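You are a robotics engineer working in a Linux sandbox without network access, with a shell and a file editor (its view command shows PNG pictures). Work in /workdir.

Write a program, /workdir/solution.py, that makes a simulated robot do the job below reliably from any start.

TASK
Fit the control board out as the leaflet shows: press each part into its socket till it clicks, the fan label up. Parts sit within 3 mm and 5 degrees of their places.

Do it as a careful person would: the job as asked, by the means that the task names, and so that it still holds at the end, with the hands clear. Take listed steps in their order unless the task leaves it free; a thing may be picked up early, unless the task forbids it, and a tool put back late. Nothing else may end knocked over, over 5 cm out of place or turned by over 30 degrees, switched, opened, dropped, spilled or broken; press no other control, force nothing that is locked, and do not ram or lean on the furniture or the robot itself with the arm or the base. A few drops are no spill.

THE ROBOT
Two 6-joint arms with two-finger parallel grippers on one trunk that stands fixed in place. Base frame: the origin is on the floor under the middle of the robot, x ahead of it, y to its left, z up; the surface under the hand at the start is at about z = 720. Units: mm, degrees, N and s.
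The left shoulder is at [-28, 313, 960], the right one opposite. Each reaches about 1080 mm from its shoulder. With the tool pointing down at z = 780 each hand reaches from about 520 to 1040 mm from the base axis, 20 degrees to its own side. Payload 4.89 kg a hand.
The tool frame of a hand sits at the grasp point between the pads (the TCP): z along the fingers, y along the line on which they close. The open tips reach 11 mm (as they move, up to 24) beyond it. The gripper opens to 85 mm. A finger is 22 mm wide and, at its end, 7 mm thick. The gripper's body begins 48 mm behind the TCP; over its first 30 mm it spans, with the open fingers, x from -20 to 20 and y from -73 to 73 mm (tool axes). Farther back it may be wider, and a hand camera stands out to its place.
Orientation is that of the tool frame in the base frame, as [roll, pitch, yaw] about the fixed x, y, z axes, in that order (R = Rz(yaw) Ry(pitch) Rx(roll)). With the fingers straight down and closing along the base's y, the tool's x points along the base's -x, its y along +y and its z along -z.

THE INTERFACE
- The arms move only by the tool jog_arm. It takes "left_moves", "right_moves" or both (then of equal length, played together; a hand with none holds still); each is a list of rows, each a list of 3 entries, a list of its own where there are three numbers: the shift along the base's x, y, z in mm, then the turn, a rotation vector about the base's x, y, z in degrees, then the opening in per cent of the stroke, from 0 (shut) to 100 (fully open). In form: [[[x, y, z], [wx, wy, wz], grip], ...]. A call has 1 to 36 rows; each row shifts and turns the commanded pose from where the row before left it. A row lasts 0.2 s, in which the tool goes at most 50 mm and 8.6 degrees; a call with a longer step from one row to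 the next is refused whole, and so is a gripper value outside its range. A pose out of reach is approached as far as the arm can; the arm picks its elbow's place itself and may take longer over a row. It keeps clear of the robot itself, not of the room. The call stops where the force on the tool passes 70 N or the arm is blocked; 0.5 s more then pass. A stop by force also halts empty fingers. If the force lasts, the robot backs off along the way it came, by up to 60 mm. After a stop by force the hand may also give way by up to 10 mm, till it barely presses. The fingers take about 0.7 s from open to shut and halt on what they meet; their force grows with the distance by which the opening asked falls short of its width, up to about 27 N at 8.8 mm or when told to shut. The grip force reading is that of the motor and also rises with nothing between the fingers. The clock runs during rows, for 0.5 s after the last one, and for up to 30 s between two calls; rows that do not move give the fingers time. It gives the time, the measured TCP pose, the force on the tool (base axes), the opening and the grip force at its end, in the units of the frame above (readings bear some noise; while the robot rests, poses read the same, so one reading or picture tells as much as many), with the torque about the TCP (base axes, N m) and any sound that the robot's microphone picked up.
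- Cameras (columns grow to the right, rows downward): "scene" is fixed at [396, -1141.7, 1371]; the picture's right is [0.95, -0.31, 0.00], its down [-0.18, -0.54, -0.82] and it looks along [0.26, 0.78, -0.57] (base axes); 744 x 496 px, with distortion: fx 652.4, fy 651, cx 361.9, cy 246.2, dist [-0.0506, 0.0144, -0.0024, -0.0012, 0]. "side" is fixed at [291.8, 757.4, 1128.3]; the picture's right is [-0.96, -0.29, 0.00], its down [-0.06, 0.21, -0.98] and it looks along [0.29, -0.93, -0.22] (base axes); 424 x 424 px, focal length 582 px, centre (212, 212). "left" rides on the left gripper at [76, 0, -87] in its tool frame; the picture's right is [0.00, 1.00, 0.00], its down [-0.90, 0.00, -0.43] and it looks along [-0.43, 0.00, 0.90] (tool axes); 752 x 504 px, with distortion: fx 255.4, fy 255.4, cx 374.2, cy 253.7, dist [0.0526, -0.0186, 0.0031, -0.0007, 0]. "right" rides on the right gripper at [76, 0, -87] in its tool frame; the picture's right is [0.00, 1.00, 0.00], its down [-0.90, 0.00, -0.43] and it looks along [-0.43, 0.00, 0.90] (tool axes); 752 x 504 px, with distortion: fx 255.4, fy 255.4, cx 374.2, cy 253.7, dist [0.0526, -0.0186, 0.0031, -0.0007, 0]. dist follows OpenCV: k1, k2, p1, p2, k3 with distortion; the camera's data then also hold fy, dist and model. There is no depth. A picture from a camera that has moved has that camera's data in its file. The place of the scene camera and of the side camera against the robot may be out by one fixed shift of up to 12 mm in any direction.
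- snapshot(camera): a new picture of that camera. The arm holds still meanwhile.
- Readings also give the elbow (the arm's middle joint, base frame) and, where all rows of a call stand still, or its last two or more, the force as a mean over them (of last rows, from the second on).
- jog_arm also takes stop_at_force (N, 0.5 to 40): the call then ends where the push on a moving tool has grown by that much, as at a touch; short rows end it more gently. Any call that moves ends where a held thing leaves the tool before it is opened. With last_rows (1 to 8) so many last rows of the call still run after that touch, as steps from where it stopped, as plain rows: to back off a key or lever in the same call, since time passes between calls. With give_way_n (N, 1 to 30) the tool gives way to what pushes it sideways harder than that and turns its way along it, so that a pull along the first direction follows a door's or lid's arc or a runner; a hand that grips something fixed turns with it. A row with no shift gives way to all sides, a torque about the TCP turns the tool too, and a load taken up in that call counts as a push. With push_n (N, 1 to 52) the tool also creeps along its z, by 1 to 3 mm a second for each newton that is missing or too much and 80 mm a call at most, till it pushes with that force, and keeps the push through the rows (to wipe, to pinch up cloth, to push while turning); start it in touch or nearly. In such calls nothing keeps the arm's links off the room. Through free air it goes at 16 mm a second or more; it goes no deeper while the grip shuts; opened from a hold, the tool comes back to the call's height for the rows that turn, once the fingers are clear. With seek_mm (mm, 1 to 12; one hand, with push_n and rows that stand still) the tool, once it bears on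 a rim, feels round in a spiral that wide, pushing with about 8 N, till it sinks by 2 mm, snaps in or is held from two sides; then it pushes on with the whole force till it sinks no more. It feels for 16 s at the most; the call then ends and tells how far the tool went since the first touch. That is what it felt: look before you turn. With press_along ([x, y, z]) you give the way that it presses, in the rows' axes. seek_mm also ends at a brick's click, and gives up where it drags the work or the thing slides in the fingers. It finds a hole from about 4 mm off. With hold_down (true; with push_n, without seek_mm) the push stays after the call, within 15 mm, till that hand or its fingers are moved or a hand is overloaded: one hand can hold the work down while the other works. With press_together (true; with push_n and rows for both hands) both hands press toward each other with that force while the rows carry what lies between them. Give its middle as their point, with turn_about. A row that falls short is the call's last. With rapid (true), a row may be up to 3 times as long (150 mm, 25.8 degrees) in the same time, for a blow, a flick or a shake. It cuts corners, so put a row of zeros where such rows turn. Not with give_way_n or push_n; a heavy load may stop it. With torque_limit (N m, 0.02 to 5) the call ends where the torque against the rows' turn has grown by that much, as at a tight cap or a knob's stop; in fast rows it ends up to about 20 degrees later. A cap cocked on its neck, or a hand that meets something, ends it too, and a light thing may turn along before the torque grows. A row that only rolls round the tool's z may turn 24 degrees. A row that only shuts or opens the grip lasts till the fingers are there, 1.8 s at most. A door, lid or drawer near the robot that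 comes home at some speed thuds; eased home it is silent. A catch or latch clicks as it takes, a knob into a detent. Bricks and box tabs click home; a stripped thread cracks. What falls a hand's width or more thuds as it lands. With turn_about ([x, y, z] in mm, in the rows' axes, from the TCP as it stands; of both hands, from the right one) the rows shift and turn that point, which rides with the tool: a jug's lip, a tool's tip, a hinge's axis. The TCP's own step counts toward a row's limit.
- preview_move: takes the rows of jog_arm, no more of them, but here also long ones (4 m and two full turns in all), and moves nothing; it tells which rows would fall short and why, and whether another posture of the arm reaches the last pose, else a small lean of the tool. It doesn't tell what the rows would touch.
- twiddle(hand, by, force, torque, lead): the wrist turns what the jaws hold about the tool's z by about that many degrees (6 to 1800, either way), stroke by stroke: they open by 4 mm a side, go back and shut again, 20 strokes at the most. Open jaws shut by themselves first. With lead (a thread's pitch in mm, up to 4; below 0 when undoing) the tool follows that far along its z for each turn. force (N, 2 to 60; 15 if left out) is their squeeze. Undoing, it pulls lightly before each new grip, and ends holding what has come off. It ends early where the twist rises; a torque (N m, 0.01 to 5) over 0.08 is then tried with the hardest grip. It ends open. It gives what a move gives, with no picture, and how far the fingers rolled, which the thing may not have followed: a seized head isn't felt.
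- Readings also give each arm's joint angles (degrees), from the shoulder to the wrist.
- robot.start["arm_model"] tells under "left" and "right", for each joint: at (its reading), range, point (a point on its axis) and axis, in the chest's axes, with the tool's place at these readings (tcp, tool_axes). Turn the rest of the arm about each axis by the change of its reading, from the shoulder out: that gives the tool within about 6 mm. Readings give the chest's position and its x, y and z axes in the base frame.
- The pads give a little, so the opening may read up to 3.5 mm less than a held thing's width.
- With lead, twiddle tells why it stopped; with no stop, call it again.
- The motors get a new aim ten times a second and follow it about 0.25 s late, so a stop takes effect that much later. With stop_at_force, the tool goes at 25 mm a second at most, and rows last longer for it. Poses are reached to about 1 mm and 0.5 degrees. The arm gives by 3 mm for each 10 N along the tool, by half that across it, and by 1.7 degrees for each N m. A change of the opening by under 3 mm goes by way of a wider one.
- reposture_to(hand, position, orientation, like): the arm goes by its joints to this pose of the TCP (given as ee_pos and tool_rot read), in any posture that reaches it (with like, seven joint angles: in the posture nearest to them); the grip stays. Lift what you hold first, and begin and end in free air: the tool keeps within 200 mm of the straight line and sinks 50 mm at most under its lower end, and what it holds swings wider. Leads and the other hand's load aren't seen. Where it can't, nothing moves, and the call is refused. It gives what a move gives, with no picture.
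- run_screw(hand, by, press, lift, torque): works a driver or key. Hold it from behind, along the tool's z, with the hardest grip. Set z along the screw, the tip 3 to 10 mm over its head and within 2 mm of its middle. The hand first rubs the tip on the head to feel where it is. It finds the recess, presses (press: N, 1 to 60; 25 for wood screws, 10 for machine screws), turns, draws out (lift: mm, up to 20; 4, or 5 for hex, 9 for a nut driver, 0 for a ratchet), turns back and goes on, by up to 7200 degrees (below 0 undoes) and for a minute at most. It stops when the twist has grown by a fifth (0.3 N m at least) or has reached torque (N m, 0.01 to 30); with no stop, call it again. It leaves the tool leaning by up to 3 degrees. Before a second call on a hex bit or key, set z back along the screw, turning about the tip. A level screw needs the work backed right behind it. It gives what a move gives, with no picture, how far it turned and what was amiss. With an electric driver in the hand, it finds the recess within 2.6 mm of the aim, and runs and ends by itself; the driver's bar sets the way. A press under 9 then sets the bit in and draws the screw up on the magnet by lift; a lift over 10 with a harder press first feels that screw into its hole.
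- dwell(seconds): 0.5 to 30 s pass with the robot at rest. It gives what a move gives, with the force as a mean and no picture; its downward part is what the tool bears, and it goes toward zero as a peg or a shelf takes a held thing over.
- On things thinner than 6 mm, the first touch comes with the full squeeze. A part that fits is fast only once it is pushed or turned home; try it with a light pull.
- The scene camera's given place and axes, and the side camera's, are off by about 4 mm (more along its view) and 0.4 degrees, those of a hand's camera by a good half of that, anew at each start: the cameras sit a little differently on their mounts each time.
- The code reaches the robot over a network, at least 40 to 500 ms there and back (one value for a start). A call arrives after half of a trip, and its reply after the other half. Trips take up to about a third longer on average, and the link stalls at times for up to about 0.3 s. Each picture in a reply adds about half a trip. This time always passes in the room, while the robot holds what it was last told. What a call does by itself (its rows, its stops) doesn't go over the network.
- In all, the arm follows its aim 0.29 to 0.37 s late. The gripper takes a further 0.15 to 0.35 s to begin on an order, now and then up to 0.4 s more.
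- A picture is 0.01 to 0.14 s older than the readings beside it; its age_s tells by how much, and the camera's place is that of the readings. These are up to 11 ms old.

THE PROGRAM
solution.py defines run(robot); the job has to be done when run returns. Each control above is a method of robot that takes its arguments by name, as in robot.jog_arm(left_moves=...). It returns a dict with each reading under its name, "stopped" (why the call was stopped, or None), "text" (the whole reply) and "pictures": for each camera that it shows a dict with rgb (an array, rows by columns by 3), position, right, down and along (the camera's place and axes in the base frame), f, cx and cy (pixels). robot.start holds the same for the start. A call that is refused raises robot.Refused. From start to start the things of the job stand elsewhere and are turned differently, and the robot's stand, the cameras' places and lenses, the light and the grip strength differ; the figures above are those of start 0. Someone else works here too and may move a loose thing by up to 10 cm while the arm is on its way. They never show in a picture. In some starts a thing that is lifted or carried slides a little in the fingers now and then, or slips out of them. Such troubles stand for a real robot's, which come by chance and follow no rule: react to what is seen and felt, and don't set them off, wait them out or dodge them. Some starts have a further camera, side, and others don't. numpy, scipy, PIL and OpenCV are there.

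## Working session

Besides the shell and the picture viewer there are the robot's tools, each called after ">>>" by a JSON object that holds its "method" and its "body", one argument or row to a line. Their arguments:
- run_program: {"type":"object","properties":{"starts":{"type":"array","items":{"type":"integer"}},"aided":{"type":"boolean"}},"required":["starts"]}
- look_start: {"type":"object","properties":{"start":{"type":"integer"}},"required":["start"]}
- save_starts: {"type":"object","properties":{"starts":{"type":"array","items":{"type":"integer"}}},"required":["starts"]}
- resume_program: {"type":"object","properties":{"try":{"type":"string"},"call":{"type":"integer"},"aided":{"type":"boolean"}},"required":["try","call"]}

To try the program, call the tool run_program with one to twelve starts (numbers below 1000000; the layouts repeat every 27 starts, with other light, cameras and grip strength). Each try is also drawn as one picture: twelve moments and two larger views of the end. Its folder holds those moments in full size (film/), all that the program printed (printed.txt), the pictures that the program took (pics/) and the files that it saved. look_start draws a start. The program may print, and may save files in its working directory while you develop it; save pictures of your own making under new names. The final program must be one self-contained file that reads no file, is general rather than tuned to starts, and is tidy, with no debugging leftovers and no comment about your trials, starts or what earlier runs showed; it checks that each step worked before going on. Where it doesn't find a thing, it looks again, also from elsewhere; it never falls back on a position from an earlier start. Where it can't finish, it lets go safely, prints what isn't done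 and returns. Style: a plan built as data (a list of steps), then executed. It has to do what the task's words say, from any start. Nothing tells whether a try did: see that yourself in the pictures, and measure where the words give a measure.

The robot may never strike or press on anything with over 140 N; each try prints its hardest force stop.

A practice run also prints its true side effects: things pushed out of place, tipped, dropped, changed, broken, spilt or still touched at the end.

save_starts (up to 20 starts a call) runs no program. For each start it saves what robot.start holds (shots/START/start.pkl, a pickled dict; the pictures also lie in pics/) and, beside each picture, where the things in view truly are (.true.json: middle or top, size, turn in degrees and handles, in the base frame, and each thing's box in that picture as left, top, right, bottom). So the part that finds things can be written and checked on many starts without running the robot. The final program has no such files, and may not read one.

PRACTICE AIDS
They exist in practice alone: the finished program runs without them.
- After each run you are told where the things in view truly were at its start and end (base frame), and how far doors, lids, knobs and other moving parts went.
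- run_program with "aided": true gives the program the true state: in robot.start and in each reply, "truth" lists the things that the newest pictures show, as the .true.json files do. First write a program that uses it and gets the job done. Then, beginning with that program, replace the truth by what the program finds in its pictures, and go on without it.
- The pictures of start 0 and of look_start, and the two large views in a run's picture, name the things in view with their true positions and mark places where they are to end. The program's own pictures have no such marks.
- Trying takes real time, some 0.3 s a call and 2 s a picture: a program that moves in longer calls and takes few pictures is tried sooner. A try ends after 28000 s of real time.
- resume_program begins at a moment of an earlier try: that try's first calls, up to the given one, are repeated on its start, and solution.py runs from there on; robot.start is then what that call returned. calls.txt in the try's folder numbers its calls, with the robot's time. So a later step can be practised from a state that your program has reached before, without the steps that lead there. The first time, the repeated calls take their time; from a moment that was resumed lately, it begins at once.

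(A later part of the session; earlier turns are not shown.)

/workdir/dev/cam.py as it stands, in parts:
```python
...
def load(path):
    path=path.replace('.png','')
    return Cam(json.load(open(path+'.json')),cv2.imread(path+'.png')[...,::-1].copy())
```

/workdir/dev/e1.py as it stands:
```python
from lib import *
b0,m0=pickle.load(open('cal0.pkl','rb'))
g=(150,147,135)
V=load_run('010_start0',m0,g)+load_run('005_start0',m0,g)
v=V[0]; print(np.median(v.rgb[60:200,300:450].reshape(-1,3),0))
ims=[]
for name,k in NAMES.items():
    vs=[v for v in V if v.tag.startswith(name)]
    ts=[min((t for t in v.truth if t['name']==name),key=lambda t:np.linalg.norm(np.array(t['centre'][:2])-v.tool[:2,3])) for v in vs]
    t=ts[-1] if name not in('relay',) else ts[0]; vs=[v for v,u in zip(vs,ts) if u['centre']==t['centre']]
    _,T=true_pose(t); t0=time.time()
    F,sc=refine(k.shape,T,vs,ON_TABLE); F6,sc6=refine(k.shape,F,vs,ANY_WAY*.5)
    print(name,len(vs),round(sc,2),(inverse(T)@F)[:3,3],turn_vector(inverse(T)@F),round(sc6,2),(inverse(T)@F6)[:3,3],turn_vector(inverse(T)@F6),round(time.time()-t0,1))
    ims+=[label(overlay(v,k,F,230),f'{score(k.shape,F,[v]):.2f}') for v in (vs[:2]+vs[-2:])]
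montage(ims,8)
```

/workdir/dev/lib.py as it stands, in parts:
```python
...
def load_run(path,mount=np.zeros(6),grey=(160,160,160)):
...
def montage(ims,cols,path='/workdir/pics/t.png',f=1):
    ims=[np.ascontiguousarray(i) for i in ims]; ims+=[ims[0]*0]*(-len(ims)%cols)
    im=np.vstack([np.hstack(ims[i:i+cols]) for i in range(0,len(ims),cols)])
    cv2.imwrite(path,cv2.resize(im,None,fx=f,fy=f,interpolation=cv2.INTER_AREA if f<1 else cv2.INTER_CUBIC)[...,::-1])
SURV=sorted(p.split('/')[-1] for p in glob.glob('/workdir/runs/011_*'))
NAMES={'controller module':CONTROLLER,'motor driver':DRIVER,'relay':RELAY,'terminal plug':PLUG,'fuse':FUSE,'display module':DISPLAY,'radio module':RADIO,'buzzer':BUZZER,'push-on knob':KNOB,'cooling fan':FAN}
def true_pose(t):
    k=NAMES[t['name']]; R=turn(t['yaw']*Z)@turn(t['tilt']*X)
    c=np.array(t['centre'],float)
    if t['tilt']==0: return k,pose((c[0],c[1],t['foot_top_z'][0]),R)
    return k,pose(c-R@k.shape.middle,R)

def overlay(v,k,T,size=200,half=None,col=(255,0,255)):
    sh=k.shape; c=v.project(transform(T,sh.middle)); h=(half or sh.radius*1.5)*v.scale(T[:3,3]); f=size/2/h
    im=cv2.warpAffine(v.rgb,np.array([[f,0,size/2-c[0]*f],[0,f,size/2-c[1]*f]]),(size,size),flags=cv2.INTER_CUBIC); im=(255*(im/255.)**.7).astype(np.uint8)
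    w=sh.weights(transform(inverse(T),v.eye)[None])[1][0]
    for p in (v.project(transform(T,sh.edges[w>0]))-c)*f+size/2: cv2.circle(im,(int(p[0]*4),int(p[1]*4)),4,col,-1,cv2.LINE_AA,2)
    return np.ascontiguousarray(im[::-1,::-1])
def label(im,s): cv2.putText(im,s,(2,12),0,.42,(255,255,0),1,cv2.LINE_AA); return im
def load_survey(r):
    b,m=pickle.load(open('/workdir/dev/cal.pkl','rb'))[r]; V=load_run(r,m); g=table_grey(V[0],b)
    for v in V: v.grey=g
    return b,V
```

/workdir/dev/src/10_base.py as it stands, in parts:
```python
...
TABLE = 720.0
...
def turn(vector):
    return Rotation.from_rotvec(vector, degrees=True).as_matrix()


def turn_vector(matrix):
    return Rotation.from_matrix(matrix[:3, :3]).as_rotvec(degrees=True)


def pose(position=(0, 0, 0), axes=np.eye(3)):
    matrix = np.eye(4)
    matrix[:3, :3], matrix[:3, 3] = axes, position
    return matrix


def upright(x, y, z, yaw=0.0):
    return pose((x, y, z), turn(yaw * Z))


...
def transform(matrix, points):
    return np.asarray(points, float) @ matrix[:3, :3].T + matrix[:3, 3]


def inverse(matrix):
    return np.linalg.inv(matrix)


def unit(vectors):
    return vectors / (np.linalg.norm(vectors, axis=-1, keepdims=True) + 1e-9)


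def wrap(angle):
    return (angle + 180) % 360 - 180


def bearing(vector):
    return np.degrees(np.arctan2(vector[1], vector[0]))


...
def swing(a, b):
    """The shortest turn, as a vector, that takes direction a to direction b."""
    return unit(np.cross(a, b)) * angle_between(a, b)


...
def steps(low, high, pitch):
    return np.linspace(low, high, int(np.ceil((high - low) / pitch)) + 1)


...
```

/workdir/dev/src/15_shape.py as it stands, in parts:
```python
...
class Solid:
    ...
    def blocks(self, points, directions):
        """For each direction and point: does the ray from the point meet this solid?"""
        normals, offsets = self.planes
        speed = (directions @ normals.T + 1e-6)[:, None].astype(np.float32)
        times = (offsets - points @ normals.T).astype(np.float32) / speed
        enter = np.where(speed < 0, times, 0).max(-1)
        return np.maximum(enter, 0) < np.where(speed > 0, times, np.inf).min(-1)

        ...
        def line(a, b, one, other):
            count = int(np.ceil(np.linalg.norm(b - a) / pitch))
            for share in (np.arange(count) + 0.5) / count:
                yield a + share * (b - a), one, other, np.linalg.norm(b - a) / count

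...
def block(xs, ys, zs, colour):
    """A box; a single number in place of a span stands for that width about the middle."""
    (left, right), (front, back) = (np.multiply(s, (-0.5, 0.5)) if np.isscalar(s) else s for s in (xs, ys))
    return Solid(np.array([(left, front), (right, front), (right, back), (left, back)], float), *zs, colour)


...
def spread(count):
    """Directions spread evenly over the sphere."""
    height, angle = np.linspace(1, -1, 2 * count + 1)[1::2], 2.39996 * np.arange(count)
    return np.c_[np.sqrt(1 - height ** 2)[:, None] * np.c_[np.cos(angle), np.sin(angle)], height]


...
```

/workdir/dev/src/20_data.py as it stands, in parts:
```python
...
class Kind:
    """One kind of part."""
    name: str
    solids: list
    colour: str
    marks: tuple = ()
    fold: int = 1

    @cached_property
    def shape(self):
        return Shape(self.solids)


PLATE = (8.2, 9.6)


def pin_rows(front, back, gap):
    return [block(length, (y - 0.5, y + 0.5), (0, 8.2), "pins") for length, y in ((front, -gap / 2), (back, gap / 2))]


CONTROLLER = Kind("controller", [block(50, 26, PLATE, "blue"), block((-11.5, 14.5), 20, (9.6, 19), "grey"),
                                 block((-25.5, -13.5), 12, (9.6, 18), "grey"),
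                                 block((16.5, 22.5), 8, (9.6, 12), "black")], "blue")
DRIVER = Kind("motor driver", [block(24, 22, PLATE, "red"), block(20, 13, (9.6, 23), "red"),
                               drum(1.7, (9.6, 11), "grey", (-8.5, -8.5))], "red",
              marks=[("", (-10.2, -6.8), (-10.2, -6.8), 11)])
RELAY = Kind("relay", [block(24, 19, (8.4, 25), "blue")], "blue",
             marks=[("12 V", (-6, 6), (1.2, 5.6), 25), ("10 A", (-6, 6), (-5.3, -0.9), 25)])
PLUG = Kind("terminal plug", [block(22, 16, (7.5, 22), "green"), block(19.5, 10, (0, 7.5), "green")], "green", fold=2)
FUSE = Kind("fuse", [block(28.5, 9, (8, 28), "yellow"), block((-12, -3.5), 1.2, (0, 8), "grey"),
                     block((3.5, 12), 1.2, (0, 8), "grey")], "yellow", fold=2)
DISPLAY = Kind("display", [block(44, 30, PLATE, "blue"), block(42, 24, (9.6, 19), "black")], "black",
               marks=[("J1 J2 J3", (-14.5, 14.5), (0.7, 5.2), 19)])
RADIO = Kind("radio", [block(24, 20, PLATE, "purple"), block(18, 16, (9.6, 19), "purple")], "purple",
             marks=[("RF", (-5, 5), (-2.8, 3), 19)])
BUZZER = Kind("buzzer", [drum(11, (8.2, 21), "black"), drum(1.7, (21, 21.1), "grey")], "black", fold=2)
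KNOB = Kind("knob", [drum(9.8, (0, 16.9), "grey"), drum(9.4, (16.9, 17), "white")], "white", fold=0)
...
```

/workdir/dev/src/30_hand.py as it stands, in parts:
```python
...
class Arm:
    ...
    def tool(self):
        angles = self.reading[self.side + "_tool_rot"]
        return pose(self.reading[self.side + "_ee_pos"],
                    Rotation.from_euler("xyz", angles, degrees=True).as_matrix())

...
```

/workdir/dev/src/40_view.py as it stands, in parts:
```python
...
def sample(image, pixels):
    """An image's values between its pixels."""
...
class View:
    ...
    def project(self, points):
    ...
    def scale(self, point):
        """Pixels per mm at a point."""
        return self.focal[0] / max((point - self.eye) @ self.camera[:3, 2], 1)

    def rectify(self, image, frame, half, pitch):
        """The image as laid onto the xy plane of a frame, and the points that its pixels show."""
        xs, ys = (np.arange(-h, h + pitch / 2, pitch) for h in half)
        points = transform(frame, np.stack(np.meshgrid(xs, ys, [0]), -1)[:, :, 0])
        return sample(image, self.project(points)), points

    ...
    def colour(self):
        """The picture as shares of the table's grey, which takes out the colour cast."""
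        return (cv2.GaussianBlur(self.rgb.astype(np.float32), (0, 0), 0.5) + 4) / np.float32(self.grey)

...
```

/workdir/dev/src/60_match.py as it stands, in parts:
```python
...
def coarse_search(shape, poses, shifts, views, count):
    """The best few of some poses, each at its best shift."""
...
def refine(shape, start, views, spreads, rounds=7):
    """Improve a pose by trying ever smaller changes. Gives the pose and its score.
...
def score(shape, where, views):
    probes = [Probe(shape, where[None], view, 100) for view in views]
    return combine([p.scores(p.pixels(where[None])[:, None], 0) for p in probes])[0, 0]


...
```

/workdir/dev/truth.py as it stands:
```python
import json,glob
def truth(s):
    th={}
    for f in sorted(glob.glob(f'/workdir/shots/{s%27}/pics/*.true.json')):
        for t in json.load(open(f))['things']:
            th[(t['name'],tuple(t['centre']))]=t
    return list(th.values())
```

View /workdir/pics/t.png

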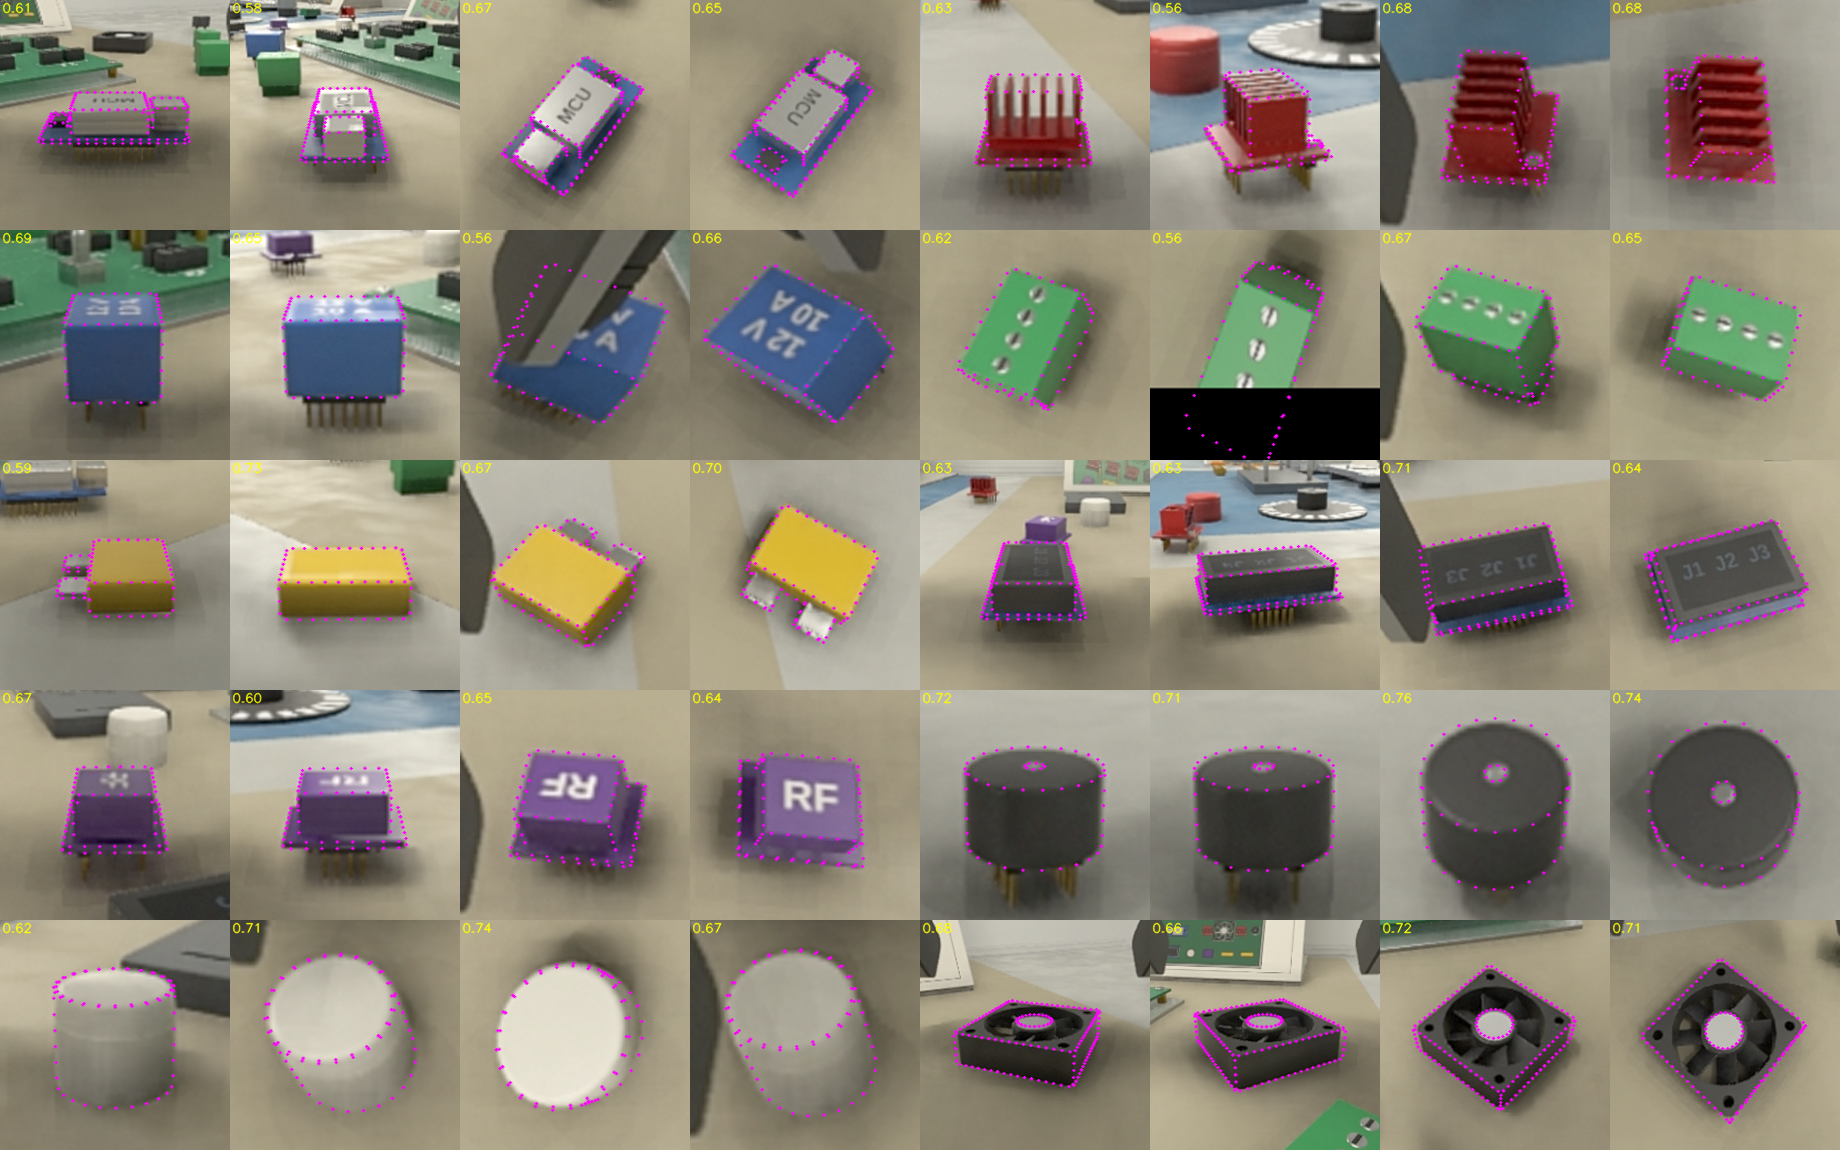

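```bash
cd /workdir/dev; cat > src/65_find.py <<'E'
# ------------------------------------------------------------------ finding parts

def best_views(views, point, count=3):
    """The views that show a point and its surroundings largest and least aslant."""
    def worth(view):
        ring = point + 14 * np.array([X, -X, Y, -Y, 0 * Z])
        sight = view.eye - point
        return sample(view.free, view.project(ring)).mean() ** 3 * sight[2] / (sight @ sight)

    ranked = sorted(views, key=worth, reverse=True)[:count]
    return [view for view in ranked if worth(view) > 0.35 * worth(ranked[0])]


def colour_spots(kind, views, middle, half, heights):
    """Points where the views agree on a patch of the kind's colour, the clearest first."""
    layers, places = [], []
    for height in heights:
        total = weight = 0
        for view in views:
            level = pose((*middle[:2], height))
            likeness, points = view.rectify(view.likeness[COLOURS.index(kind.colour)], level, half, 2.5)
            sight = view.eye - points
            worth = view.rectify(view.free, level, half, 2.5)[0] * (sight[..., 2] / (sight ** 2).sum(-1)) ** 2
            total, weight = total + worth * likeness, weight + worth
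        layers.append(cv2.GaussianBlur(total / (weight + 1e-7), (0, 0), kind.shape.radius / 8))
        places.append(points)
    layers, places = np.array(layers), np.array(places)
    top = cv2.dilate(layers.max(0), np.ones((9, 9), np.uint8))
    peaks = (layers >= top) & (layers > 0.15)
    return places[peaks][np.argsort(-layers[peaks])]


def resting(kind, point, axes):
    """The pose of a part that rests on the table with its middle over a point."""
    middle = axes @ kind.shape.middle
    return pose((point[0] - middle[0], point[1] - middle[1], TABLE - (kind.corners @ axes[2]).min()), axes)


def match_resting(kind, point, views):
    """The best pose near a point for a part that rests as such parts usually do, and its score."""
    yaws = np.arange(0, 360, 10.0) if len(kind.solids[0].outline) == 4 else [0]
    poses = np.array([resting(kind, point, turn(yaw * Z) @ turn(kind.lying * X)) for yaw in yaws])
    shifts = np.array(list(product(steps(-10, 10, 2), steps(-10, 10, 2), [0])))
    starts = coarse_search(kind.shape, poses, shifts, views, 3)
    return max((refine(kind.shape, start, views, ON_TABLE) for start in starts), key=lambda found: found[1])


def match_tumbled(kind, point, views):
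    """The best pose near a point for a part that may lie in any way, and its score."""
    axes = [turn(yaw * Z) @ turn(swing(up, Z)) for up in spread(120)
            for yaw in np.arange(0, 360 / (kind.fold or 360), 18.0)]
    poses = np.array([pose(point - a @ kind.shape.middle, a) for a in axes])
    shifts = np.array(list(product(steps(-6, 6, 3), steps(-6, 6, 3), steps(-6, 6, 4))))
    starts = coarse_search(kind.shape, poses, shifts, views, 10)
    rough = sorted((refine(kind.shape, s, views, ANY_WAY, 4) for s in starts), key=lambda found: -found[1])
    return max((refine(kind.shape, s, views, ANY_WAY) for s, _ in rough[:3]), key=lambda found: found[1])


def ink(text, xs, ys, points):
    """How much of a mark's ink lies at some points of its face; a mark without text is a dot."""
    canvas = np.zeros((200, 600), np.float32)
    if text:
        cv2.putText(canvas, text, (20, 120), cv2.FONT_HERSHEY_SIMPLEX, 3, 1, 13)
    else:
        cv2.circle(canvas, (100, 100), 30, 1, cv2.FILLED)
    left, top, width, height = cv2.boundingRect(canvas.astype(np.uint8))
    columns = left + width * (points[:, 0] - xs[0]) / (xs[1] - xs[0])
    rows = top + height * (ys[1] - points[:, 1]) / (ys[1] - ys[0])
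    return sample(cv2.GaussianBlur(canvas, (0, 0), 6), np.c_[columns, rows])


def mark_evidence(kind, where, views):
    """Above zero where the views show the part's marks as this pose would have them."""
    evidence = 0.0
    for (text, xs, ys, height), view in product(kind.marks, views):
        points = np.array(list(product(steps(xs[0] - 1, xs[1] + 1, 0.4), steps(ys[0] - 1, ys[1] + 1, 0.4), [height])))
        sight = unit(transform(inverse(where), view.eye) - points.mean(0))
        pixels = view.project(transform(where, points))
        hidden = np.any([solid.blocks(points + 0.1 * Z, sight[None])[0] for solid in kind.solids], 0)
        if hidden.mean() > 0.3 or sample(view.free, pixels).mean() < 0.9:
            continue
        palest, model = np.ascontiguousarray(view.colour.min(-1)), ink(text, xs, ys, points)
        shifts = np.array(list(product((-0.6, 0, 0.6), repeat=2))) * view.scale(where[:3, 3])
        fit = max(np.corrcoef(model, sample(palest, pixels + shift))[0, 1] for shift in shifts)
        evidence += (fit - 0.4) * sight[2] * view.scale(where[:3, 3]) ** 2
    return evidence


def read_marks(kind, where, views):
    """Of a pose and the same turned half round, the one that the marks speak for, and how clearly."""
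    if not kind.marks:
        return where, np.inf
    turned = where @ upright(0, 0, 0, 180)
    lead = mark_evidence(kind, where, views) - mark_evidence(kind, turned, views)
    return (where if lead >= 0 else turned), abs(lead)


E
python3 - <<'E'
s=open('/workdir/dev/src/20_data.py').read()
s=s.replace('''    fold: int = 1

''','''    fold: int = 1
    lying: float = 0.0
    pins: tuple = ()

    @cached_property
    def corners(self):
        feet = [(x * length / 2, y, 0) for length, y in self.pins for x in (-1, 1)]
        return np.array([*self.shape.corners, *feet])

''')
a=s.index('def pin_rows'); b=s.index('CONTROLLER =')
s=s[:a].rstrip()+'\n'+s[b:]
s=s.replace('(9.6, 12), "black")], "blue")','(9.6, 12), "black")], "blue", pins=[(40, -10.2), (30, 10.2)])')
s=s.replace('(-10.2, -6.8), 11)])','(-10.2, -6.8), 11)], pins=[(21, -7.6), (13, 7.6)])')
s=s.replace('(-5.3, -0.9), 25)])','(-5.3, -0.9), 25)],\n             pins=[(17, -6), (10, 6)])')
s=s.replace('(0.7, 5.2), 19)])','(0.7, 5.2), 19)], pins=[(31, -11), (15, 11)])')
s=s.replace('(-2.8, 3), 19)])','(-2.8, 3), 19)], pins=[(18, -6), (10, 6)])')
s=s.replace('"black", fold=2)','"black", fold=2,\n              pins=[(11, -5.2), (11, 5.2)])')
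s=s.replace('"yellow", fold=2)','"yellow", fold=2, lying=90)')
s+='''# What stands fixed near the board, as boxes in its frame: x span, y span and height over the table.
FIXTURES = [((-137, 125), (-86, 86), 4), ((-131, 119), (-80, 80), 12), ((-212, -162), (60, 123), 12),
            ((-447, -354), (-88, 4), 25), ((-400, -370), (-147, -115), 25), ((-372, -346), (60, 95), 20),
            ((-700, -402), (-220, 150), 130),
            *[(xs, (150 + 0.577 * low, 330), low + 15) for xs in ((-218, 207), (-820, -388)) for low in range(0, 280, 15)]]


'''
open('/workdir/dev/src/20_data.py','w').write(s)
E
cat > e2.py <<'E'
from lib import *
from collections import Counter
def fixed(b,p):
    q=transform(inverse(b),p); return any(xs[0]<q[0]<xs[1] and ys[0]<q[1]<ys[1] for xs,ys,h in FIXTURES)
res=[]
for r in SURV:
    b,V=load_survey(r); V=V[1:4]+V[5:]; t0=time.time(); tr=[true_pose(t) for t in truth(int(r[9:]))]; cnt=Counter(k for k,_ in tr); line=[]
    for k in NAMES.values():
        sp=[p for p in colour_spots(k,V,transform(b,(0,-40,0)),(310,400),[TABLE+(6 if k is FUSE else 14)]) if not fixed(b,p)]
        hit=set(); o=[]
        for rank,p in enumerate(sp[:cnt[k]+5]):
            vs=best_views(V,p); T,sc=match_resting(k,p,vs); T,lead=read_marks(k,T,vs)
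            j=min(range(16),key=lambda j:np.linalg.norm(transform(tr[j][1],tr[j][0].shape.middle)-transform(T,k.shape.middle))); kk,TT=tr[j]
            d=transform(T,k.shape.middle)-transform(TT,kk.shape.middle); ok=kk is k and np.hypot(*d[:2])<5
            dy=wrap(bearing(T[:,0])-bearing(TT[:,0])); f=k.fold if k not in(FUSE,) else 1
            dy=0 if k in(KNOB,BUZZER) else (dy+180/f)%(360/f)-180/f
            if ok: hit.add(j)
            res.append((r,k.name,ok,sc,rank,d,dy,lead,kk.name if np.hypot(*d[:2])<30 else '-'))
        if len(hit)<cnt[k]: line.append(f'MISS {k.name} {len(sp)}')
    print(r,round(time.time()-t0),line)
for k in NAMES.values():
    T=[x for x in res if x[1]==k.name and x[2]]; F=sorted([x for x in res if x[1]==k.name and not x[2]],key=lambda x:-x[3])
    d=np.array([x[5] for x in T]); dy=np.array([x[6] for x in T])
    print(f'{k.name:14s} true',np.percentile([x[3] for x in T],[0,50,100]),'rank',max(x[4] for x in T),'d',d.mean(0)[:2],np.abs(d).max(0)[:2],'yaw',np.sort(abs(dy))[-3:].round(),'lead',np.sort([x[7] for x in T])[:3] if k.marks else '','false',[(round(float(x[3]),2),x[8][:4]) for x in F[:4]])
E
python3 e2.py
```

```text
011_start27 9 []
011_start28 8 []
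011_start30 7 []
011_start33 8 []
011_start35 8 []
011_start39 8 []
011_start41 8 []
011_start43 7 []
controller     true [0.52 0.65 0.69] rank 5 d [-0.7  -0.11] [1.8  3.89] yaw [  1.   3. 180.] lead  false [(0.46, 'cont'), (0.42, 'cont'), (0.33, 'rela'), (0.33, 'rela')]
motor driver   true [0.39 0.68 0.72] rank 2 d [-0.26 -0.07] [0.87 1.65] yaw [1. 2. 2.] lead [0.26 0.34 0.49] false []
relay          true [0.61 0.7  0.72] rank 1 d [-0.29 -0.01] [1.12 1.46] yaw [2. 2. 2.] lead [0.   0.79 1.02] false [(0.42, 'cont'), (0.39, 'cont'), (0.37, 'cont'), (0.35, 'disp')]
terminal plug  true [0.66 0.7  0.75] rank 2 d [-0.19 -0.07] [0.79 1.59] yaw [1. 1. 1.] lead  false []
fuse           true [0.61 0.65 0.73] rank 1 d [-0.47 -0.  ] [2.06 2.21] yaw [  2. 176. 179.] lead  false []
display        true [0.65 0.72 0.75] rank 4 d [-0.14 -0.38] [0.7  1.48] yaw [0. 0. 1.] lead [0.77 0.78 1.07] false [(0.52, 'fan'), (0.5, 'fan'), (0.5, 'fan'), (0.5, 'fan')]
radio          true [0.68 0.71 0.73] rank 0 d [-0.57 -0.12] [1.52 1.  ] yaw [1. 1. 1.] lead [0.48 0.55 0.91] false []
buzzer         true [0.72 0.78 0.81] rank 5 d [-0.15  0.2 ] [0.83 0.85] yaw [0 0 0] lead  false [(0.51, 'fan'), (0.51, 'disp'), (0.5, 'fan'), (0.49, 'fan')]
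knob           true [0.73 0.75 0.77] rank 2 d [-0.54  0.26] [1.2  1.12] yaw [0 0 0] lead  false [(0.51, 'fan'), (0.49, 'fan'), (0.46, 'fan'), (0.46, 'fan')]
fan            true [0.73 0.78 0.8 ] rank 2 d [-0.17  0.16] [1.23 1.72] yaw [1. 1. 1.] lead  false [(0.35, 'disp'), (0.35, 'disp'), (0.33, 'disp'), (0.33, 'disp')]
```

```bash
cd /workdir/dev; cat > e3.py <<'E'
from lib import *
ims=[]
for r in SURV:
    b,V=load_survey(r); V=V[1:4]+V[5:]
    for t in truth(int(r[9:])):
        k,TT=true_pose(t)
        if k not in(CONTROLLER,FUSE,DRIVER,RELAY): continue
        p=transform(TT,k.shape.middle); vs=best_views(V,p); T,sc=match_resting(k,p+[2,-1,0],vs); T,lead=read_marks(k,T,vs)
        dy=wrap(bearing(T[:,0])-bearing(TT[:,0]))
        if abs(dy)>10 or sc<.58 or lead<.2:
            print(r,k.name,t['tilt'],transform(inverse(b),p),round(sc,2),round(score(k.shape,TT,vs),2),round(dy),lead,len(vs))
            row=[label(overlay(v,k,T,220,40),f'{r[4:]} {score(k.shape,T,[v]):.2f}') for v in vs]; ims+=row+[row[0]*0]*(3-len(row))
montage(ims,6)
E
python3 e3.py
```

```text
011_start28 fuse 90 [-76.5  109.68  -8.  ] 0.69 0.42 179 inf 3
011_start30 fuse 98 [-140.35   97.14   -5.  ] 0.63 0.37 -176 inf 3
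011_start33 relay 0 [ -41.14 -302.96    4.7 ] 0.61 0.59 2 0.0 1
```

View /workdir/pics/t.png

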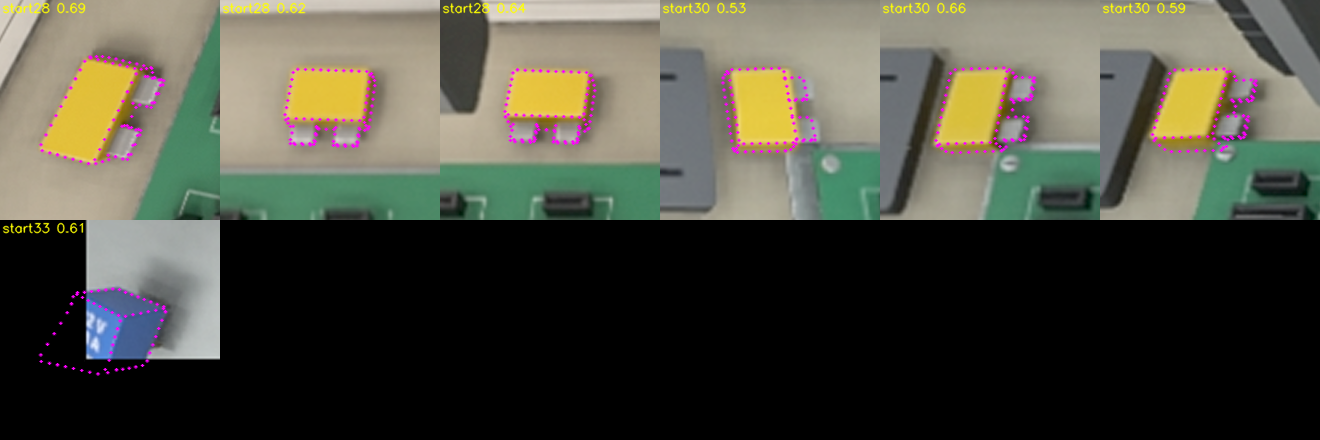

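```bash
cd /workdir/dev; cat > e4.py <<'E'
from lib import *
b0,m0=pickle.load(open('cal0.pkl','rb'))
V=load_run('009_start0',m0,(150,147,135)); ims=[]
def sliding(tool): return np.r_[np.c_[1.0*tool[:3,[0,2]].T,np.zeros((2,3))],[np.r_[0,0,0,4*tool[:3,1]]],[np.r_[.3*tool[:3,1],0,0,0]]]
for i,v in enumerate(V):
    if v.tag!='pre' or V[i+2].tag!='held': continue
    h=V[i+2]; t=min(v.truth,key=lambda t:np.linalg.norm(np.array(t['centre'][:2])-h.tool[:2,3])); k,TT=true_pose(t)
    T,sc=refine(k.shape,TT,[v],ON_TABLE); _,lead=read_marks(k,T,[v]); same=np.allclose(_,T)
    H=inverse(V[i+1].tool)@T
    j=np.argmax(abs(H[1,:2])); H=pose(H[:3,3],turn(swing(H[:3,j]*np.sign(H[1,j]),Y))@H[:3,:3]); H[1,3]=0
    print(f'{k.name[:7]:7s} {sc:.2f} {same} {lead:.1f}',end=' | ')
    for u in V[i+2:i+4]:
        E=u.tool@H; F,s=refine(k.shape,E,[u],sliding(u.tool)); D=inverse(u.tool)@F
        print(f'{score(k.shape,E,[u]):.2f} {s:.2f}',(D-H)[:3,3].round(1),turn_vector(D@inverse(H))[1].round(1),end=' | ')
        if u is V[i+3]: ims.append(label(overlay(u,k,F,260),k.name))
    u=V[i+4]; print()
montage(ims,7)
E
python3 e4.py
```

```text
control 0.67 True inf | 0.21 0.33 [-1.5 -0.  -2.6] 5.5 | 0.30 0.36 [-2.1 -0.1 -1.8] -1.4 | 
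motor d 0.61 True 0.6 | 0.20 0.25 [-2.1  0.2 -0.7] -3.5 | 0.36 0.41 [ 4.4  0.1 -0.9] 11.8 | 
motor d 0.68 True 0.6 | 0.25 0.31 [-2.9 -0.1 -0.5] -7.2 | 0.32 0.43 [ 2.5 -0.1 -0.4] 2.2 | 
motor d 0.67 True 0.5 | 0.18 0.27 [-0.9  0.6 -0.7] -5.6 | 0.33 0.40 [ 0.6 -0.2 -1.1] 4.8 | 
relay   0.67 True 1.1 | 0.24 0.35 [ 0.6 -0.3 -0.6] 4.4 | 0.36 0.41 [ 3.1 -0.7 -0.6] 7.0 | 
relay   0.66 True 1.0 | 0.18 0.31 [3.  0.  0.1] 9.1 | 0.29 0.47 [ 0.4 -1.3  0.5] -2.3 | 
termina 0.59 True inf | 0.24 0.23 [-0.6 -0.  -0.9] 4.3 | 0.52 0.58 [2.4 0.2 1.1] 8.0 | 
termina 0.60 True inf | 0.21 0.19 [ 1.  -0.1 -1.6] 8.8 | 0.46 0.58 [-0.1 -0.4  1.1] -8.7 | 
termina 0.64 True inf | 0.19 0.17 [-0.1  0.  -0.8] 6.0 | 0.47 0.56 [0.7 0.9 0.1] -5.6 | 
display 0.70 True 1.0 | 0.19 0.30 [-0.7  0.8 -2.2] 5.9 | 0.34 0.43 [ 0.7 -0.4 -1.8] 7.4 | 
radio   0.69 True 0.3 | 0.13 0.28 [-2.4  0.2 -2. ] 0.2 | 0.38 0.46 [ 3.9 -0.4 -0.3] 11.2 | 
buzzer  0.79 True inf | 0.16 0.30 [-1.  -0.2 -1.7] 8.6 | 0.34 0.41 [1.7 0.7 0.2] 7.6 | 
knob    0.72 True inf | 0.24 0.28 [ 2.6 -0.1  0.1] 10.6 | 0.23 0.32 [-3.3  0.6 -0.2] -3.9 | 
fan     0.73 True inf | 0.23 0.35 [-0.4  0.  -1.1] 4.9 | 0.25 0.41 [-0.9  0.1 -1.7] 10.6 | 
```

View /workdir/pics/t.png

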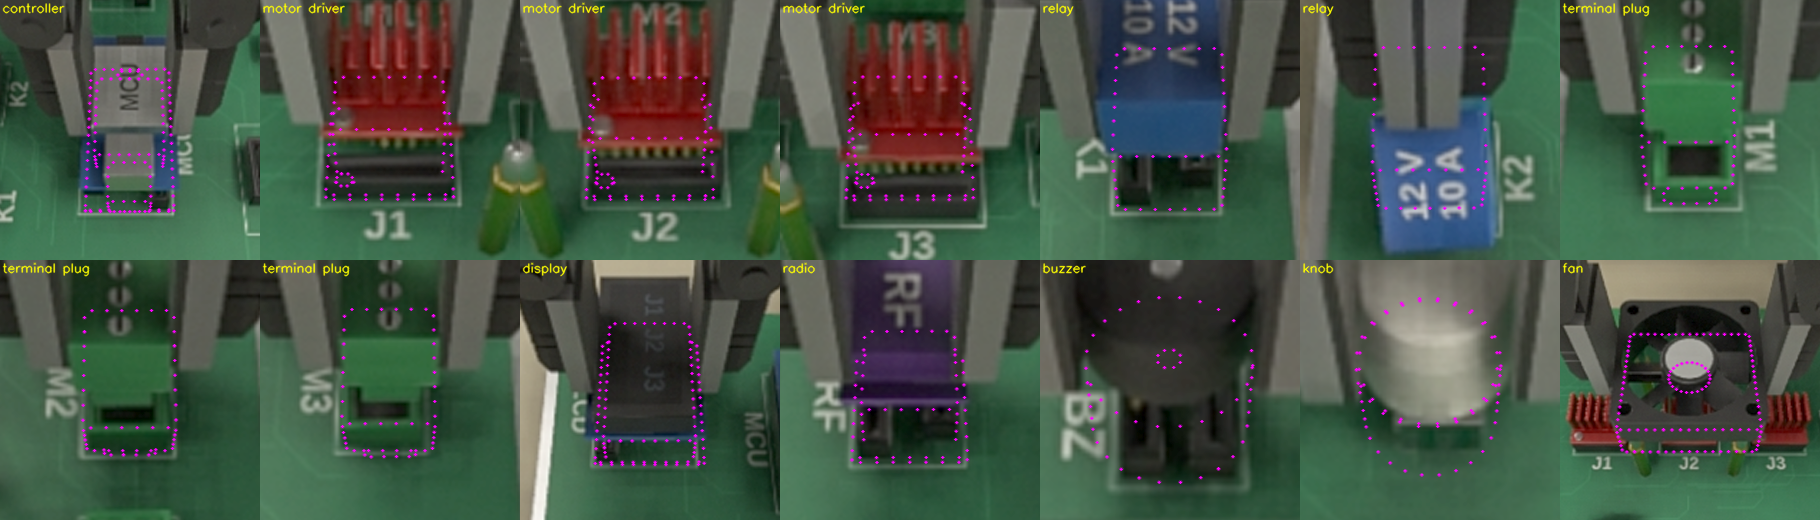

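```bash
cd /workdir/dev; grep -n "grasp" -B3 -A6 ../runs/009_start0/solution.py | tail -24 | cut -c1-170; python3 - <<'E'
s=open('e4.py').read()
s=s.replace("    H=inverse(V[i+1].tool)@T\n","    H=inverse(V[i+1].tool)@T\n    th=min(h.truth,key=lambda t:np.linalg.norm(np.array(t['centre'])-h.tool[:3,3]+[0,0,23])); print(round(H[2,3],1),end=' '); H[2,3]=h.tool[2,3]-th['foot_top_z'][0]; print(round(H[2,3],1),end=' ')\n")
open('e4.py','w').write(s)
E
python3 e4.py
```

```text
73-        R=rz(wrap(ty+k))@DOWN; R2=rz(wrap(BY+ax+k))@DOWN
74-        settle(a,[c[0],c[1],815],R,tol=2,zt=5)
75-        z=720+gz+tip(w)
76:        settle(a,[c[0],c[1],z+20],R,tol=1); a.snap('grasp'); settle(a,[c[0],c[1],z],R)
77-        a.grip=0; a.jog(a.still(1)); tell(a,'grip')
78-        settle(a,[c[0],c[1],825],tol=3,zt=5); r=a.snap('held')
79-        settle(a,[c[0],c[1],825],DOWN,tol=3,zt=5)
80-        s=bw(*sock)+off
81-        settle(a,[s[0],s[1],825],R2,tol=2,zt=5)
82-        if i==15: z+=30
53.4 34.0 control 0.67 True inf | 0.67 0.69 [-1.3  0.3  1.1] -0.4 | 0.55 0.61 [-1.1 -0.3  0.8] 0.0 | 
54.4 33.9 motor d 0.61 True 0.6 | 0.26 0.52 [-1.5 -0.3 -1.1] -0.9 | 0.45 0.58 [-2.8 -0.  -0.2] -5.6 | 
54.3 34.5 motor d 0.68 True 0.6 | 0.41 0.56 [-1.6  0.1  0. ] -3.1 | 0.49 0.55 [ 0.7 -0.1 -0.4] 0.2 | 
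53.6 34.6 motor d 0.67 True 0.5 | 0.60 0.61 [-0.5  0.  -0.3] -2.0 | 0.49 0.54 [-0.7 -0.6 -0.1] -6.0 | 
53.2 32.7 relay   0.67 True 1.1 | 0.60 0.69 [-0.3 -0.4  1.9] 2.3 | 0.36 0.58 [-0.6  0.3  2.6] -0.3 | 
53.4 33.4 relay   0.66 True 1.0 | 0.61 0.68 [-0.4  0.1  1.7] 2.7 | 0.16 0.27 [-2.8 -0.6  0.5] -9.8 | 
55.2 34.9 termina 0.59 True inf | 0.48 0.54 [ 0.2 -0.5  0.4] 0.2 | 0.51 0.54 [-0.5  0.1  0. ] -2.0 | 
54.9 36.4 termina 0.60 True inf | 0.54 0.63 [-0.5 -0.8  0.2] -1.0 | 0.56 0.61 [-0.6  0.6  0.5] -0.3 | 
55.1 35.2 termina 0.64 True inf | 0.47 0.61 [-0.9  0.5 -0.2] 0.3 | 0.50 0.64 [-1.   0.3  0.4] 0.5 | 
54.5 34.5 display 0.70 True 1.0 | 0.70 0.73 [-0.3 -0.5  0.8] 2.6 | 0.55 0.65 [-0.2  0.3 -0.2] 4.1 | 
54.4 34.2 radio   0.69 True 0.3 | 0.61 0.70 [-0.3 -0.7  1.8] 3.4 | 0.63 0.67 [-1.3  0.8  1.7] -1.6 | 
53.1 31.8 buzzer  0.79 True inf | 0.63 0.76 [-0.5 -0.6  1.1] 4.0 | 0.53 0.63 [-1.8  0.8  1.8] -1.9 | 
48.2 27.6 knob    0.72 True inf | 0.37 0.49 [0.2 0.2 1.8] 4.0 | 0.58 0.63 [-1.2 -0.5  1.6] 1.1 | 
44.6 25.1 fan     0.73 True inf | 0.67 0.72 [-1.3 -0.5  1.8] -0.5 | 0.63 0.67 [-0.7 -0.4  1.5] -0.2 | 
```

View /workdir/pics/t.png

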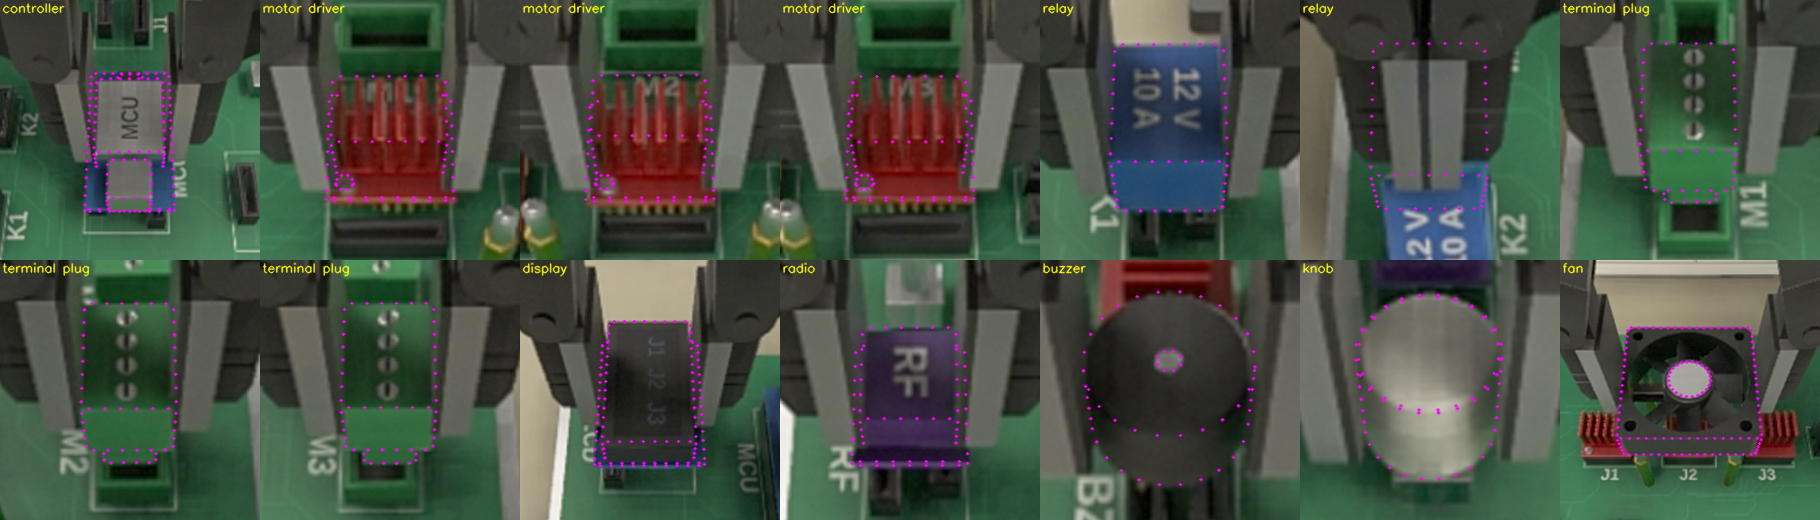

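```bash
cd /workdir/dev; python3 - <<'E'
s=open('src/20_data.py').read()
s=s.replace('''block(20, 13, (9.6, 23), "red"),''','''block(20, 13, (9.6, 12.5), "red"),
                               *[block((x - 0.7, x + 0.7), 13, (12.5, 23), "red") for x in np.linspace(-9.3, 9.3, 6)],''')
open('src/20_data.py','w').write(s)
E
cat > e5.py <<'E'
from lib import *
b0,m0=pickle.load(open('cal0.pkl','rb'))
V=load_run('009_start0',m0,(150,147,135)); ims=[]
D=[v for v in V if v.tag in('done','above')]
S=[(CONTROLLER,-84,4,1.5),(DRIVER,-10,6,1.5),(DRIVER,30,6,1.5),(DRIVER,70,6,1.5),(RELAY,-104,56,1.5),(PLUG,-10,54,0),(PLUG,30,54,0),(PLUG,70,54,0),(DISPLAY,-94,-48,1.5),(RADIO,-2,-50,1.5),(BUZZER,104,8,1.5),(KNOB,-44,-50,8)]
for k,x,y,z in S:
    T=b0@pose((x,y,z)); vs=[v for v in D if score(k.shape,T,[v])>.42 and v.opening>25 or v.opening<25 and np.linalg.norm(v.tool[:2,3]-T[:2,3])>35 and score(k.shape,T,[v])>.42]
    vs=best_views(vs,T[:3,3],6) if vs else []
    if not vs: print(k.name,'none'); continue
    F,s=refine(k.shape,T,vs,ANY_WAY*.6); print(k.name,len(vs),round(s,2),(inverse(b0)@F)[:3,3]-(x,y,0),turn_vector(inverse(b0)@F))
E
python3 e5.py; python3 e4.py | sed -n 2,4p; python3 e1.py | sed -n 3p
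```

```text
controller 6 0.68 [-0.06 -0.1   1.42] [-0.26 -0.45  0.2 ]
motor driver 6 0.71 [ 0.37 -0.5   1.72] [-1.41 -1.31 -0.61]
motor driver 6 0.67 [ 0.32 -0.42  1.72] [-0.89 -1.35 -0.62]
motor driver 6 0.73 [ 0.14 -0.2   1.37] [-0.84 -0.54  0.19]
relay 6 0.69 [0.68 0.32 0.89] [ 0.99 -0.59  0.39]
terminal plug 6 0.64 [-0.25  0.4   0.16] [0.51 0.87 0.05]
terminal plug 6 0.64 [-0.49  1.05 -0.34] [2.19 0.86 0.87]
terminal plug 6 0.61 [-0.3   0.64 -0.58] [0.68 1.04 1.16]
display 6 0.69 [0.33 0.22 0.54] [ 0.49 -1.18 -0.1 ]
radio 4 0.71 [-0.06  0.15  0.57] [-0.32  0.06  0.1 ]
buzzer 3 0.66 [-0.82  0.37  1.65] [0.62 2.21 3.26]
knob 3 0.81 [0.14 0.43 6.9 ] [ 0.58 -0.73  0.17]
54.4 33.9 motor d 0.58 True 0.6 | 0.45 0.52 [-0.3  0.  -0.1] 5.4 | 0.48 0.53 [-1.7 -0.3  0.9] -1.7 | 
54.3 34.5 motor d 0.65 True 0.6 | 0.53 0.57 [-0.7 -0.1  1.1] -1.2 | 0.43 0.51 [ 1.2 -0.1  2. ] 0.8 | 
53.6 34.6 motor d 0.60 True 0.6 | 0.49 0.63 [-0.2  0.4  1.5] -0.5 | 0.41 0.53 [ 3.  -0.4  1.6] 7.2 | 
motor driver 7 0.72 [-0.5   0.16  0.  ] [ 0.    0.   -0.22] 0.72 [-0.59  0.04 -0.2 ] [-0.33  0.4   0.01] 1.4
```

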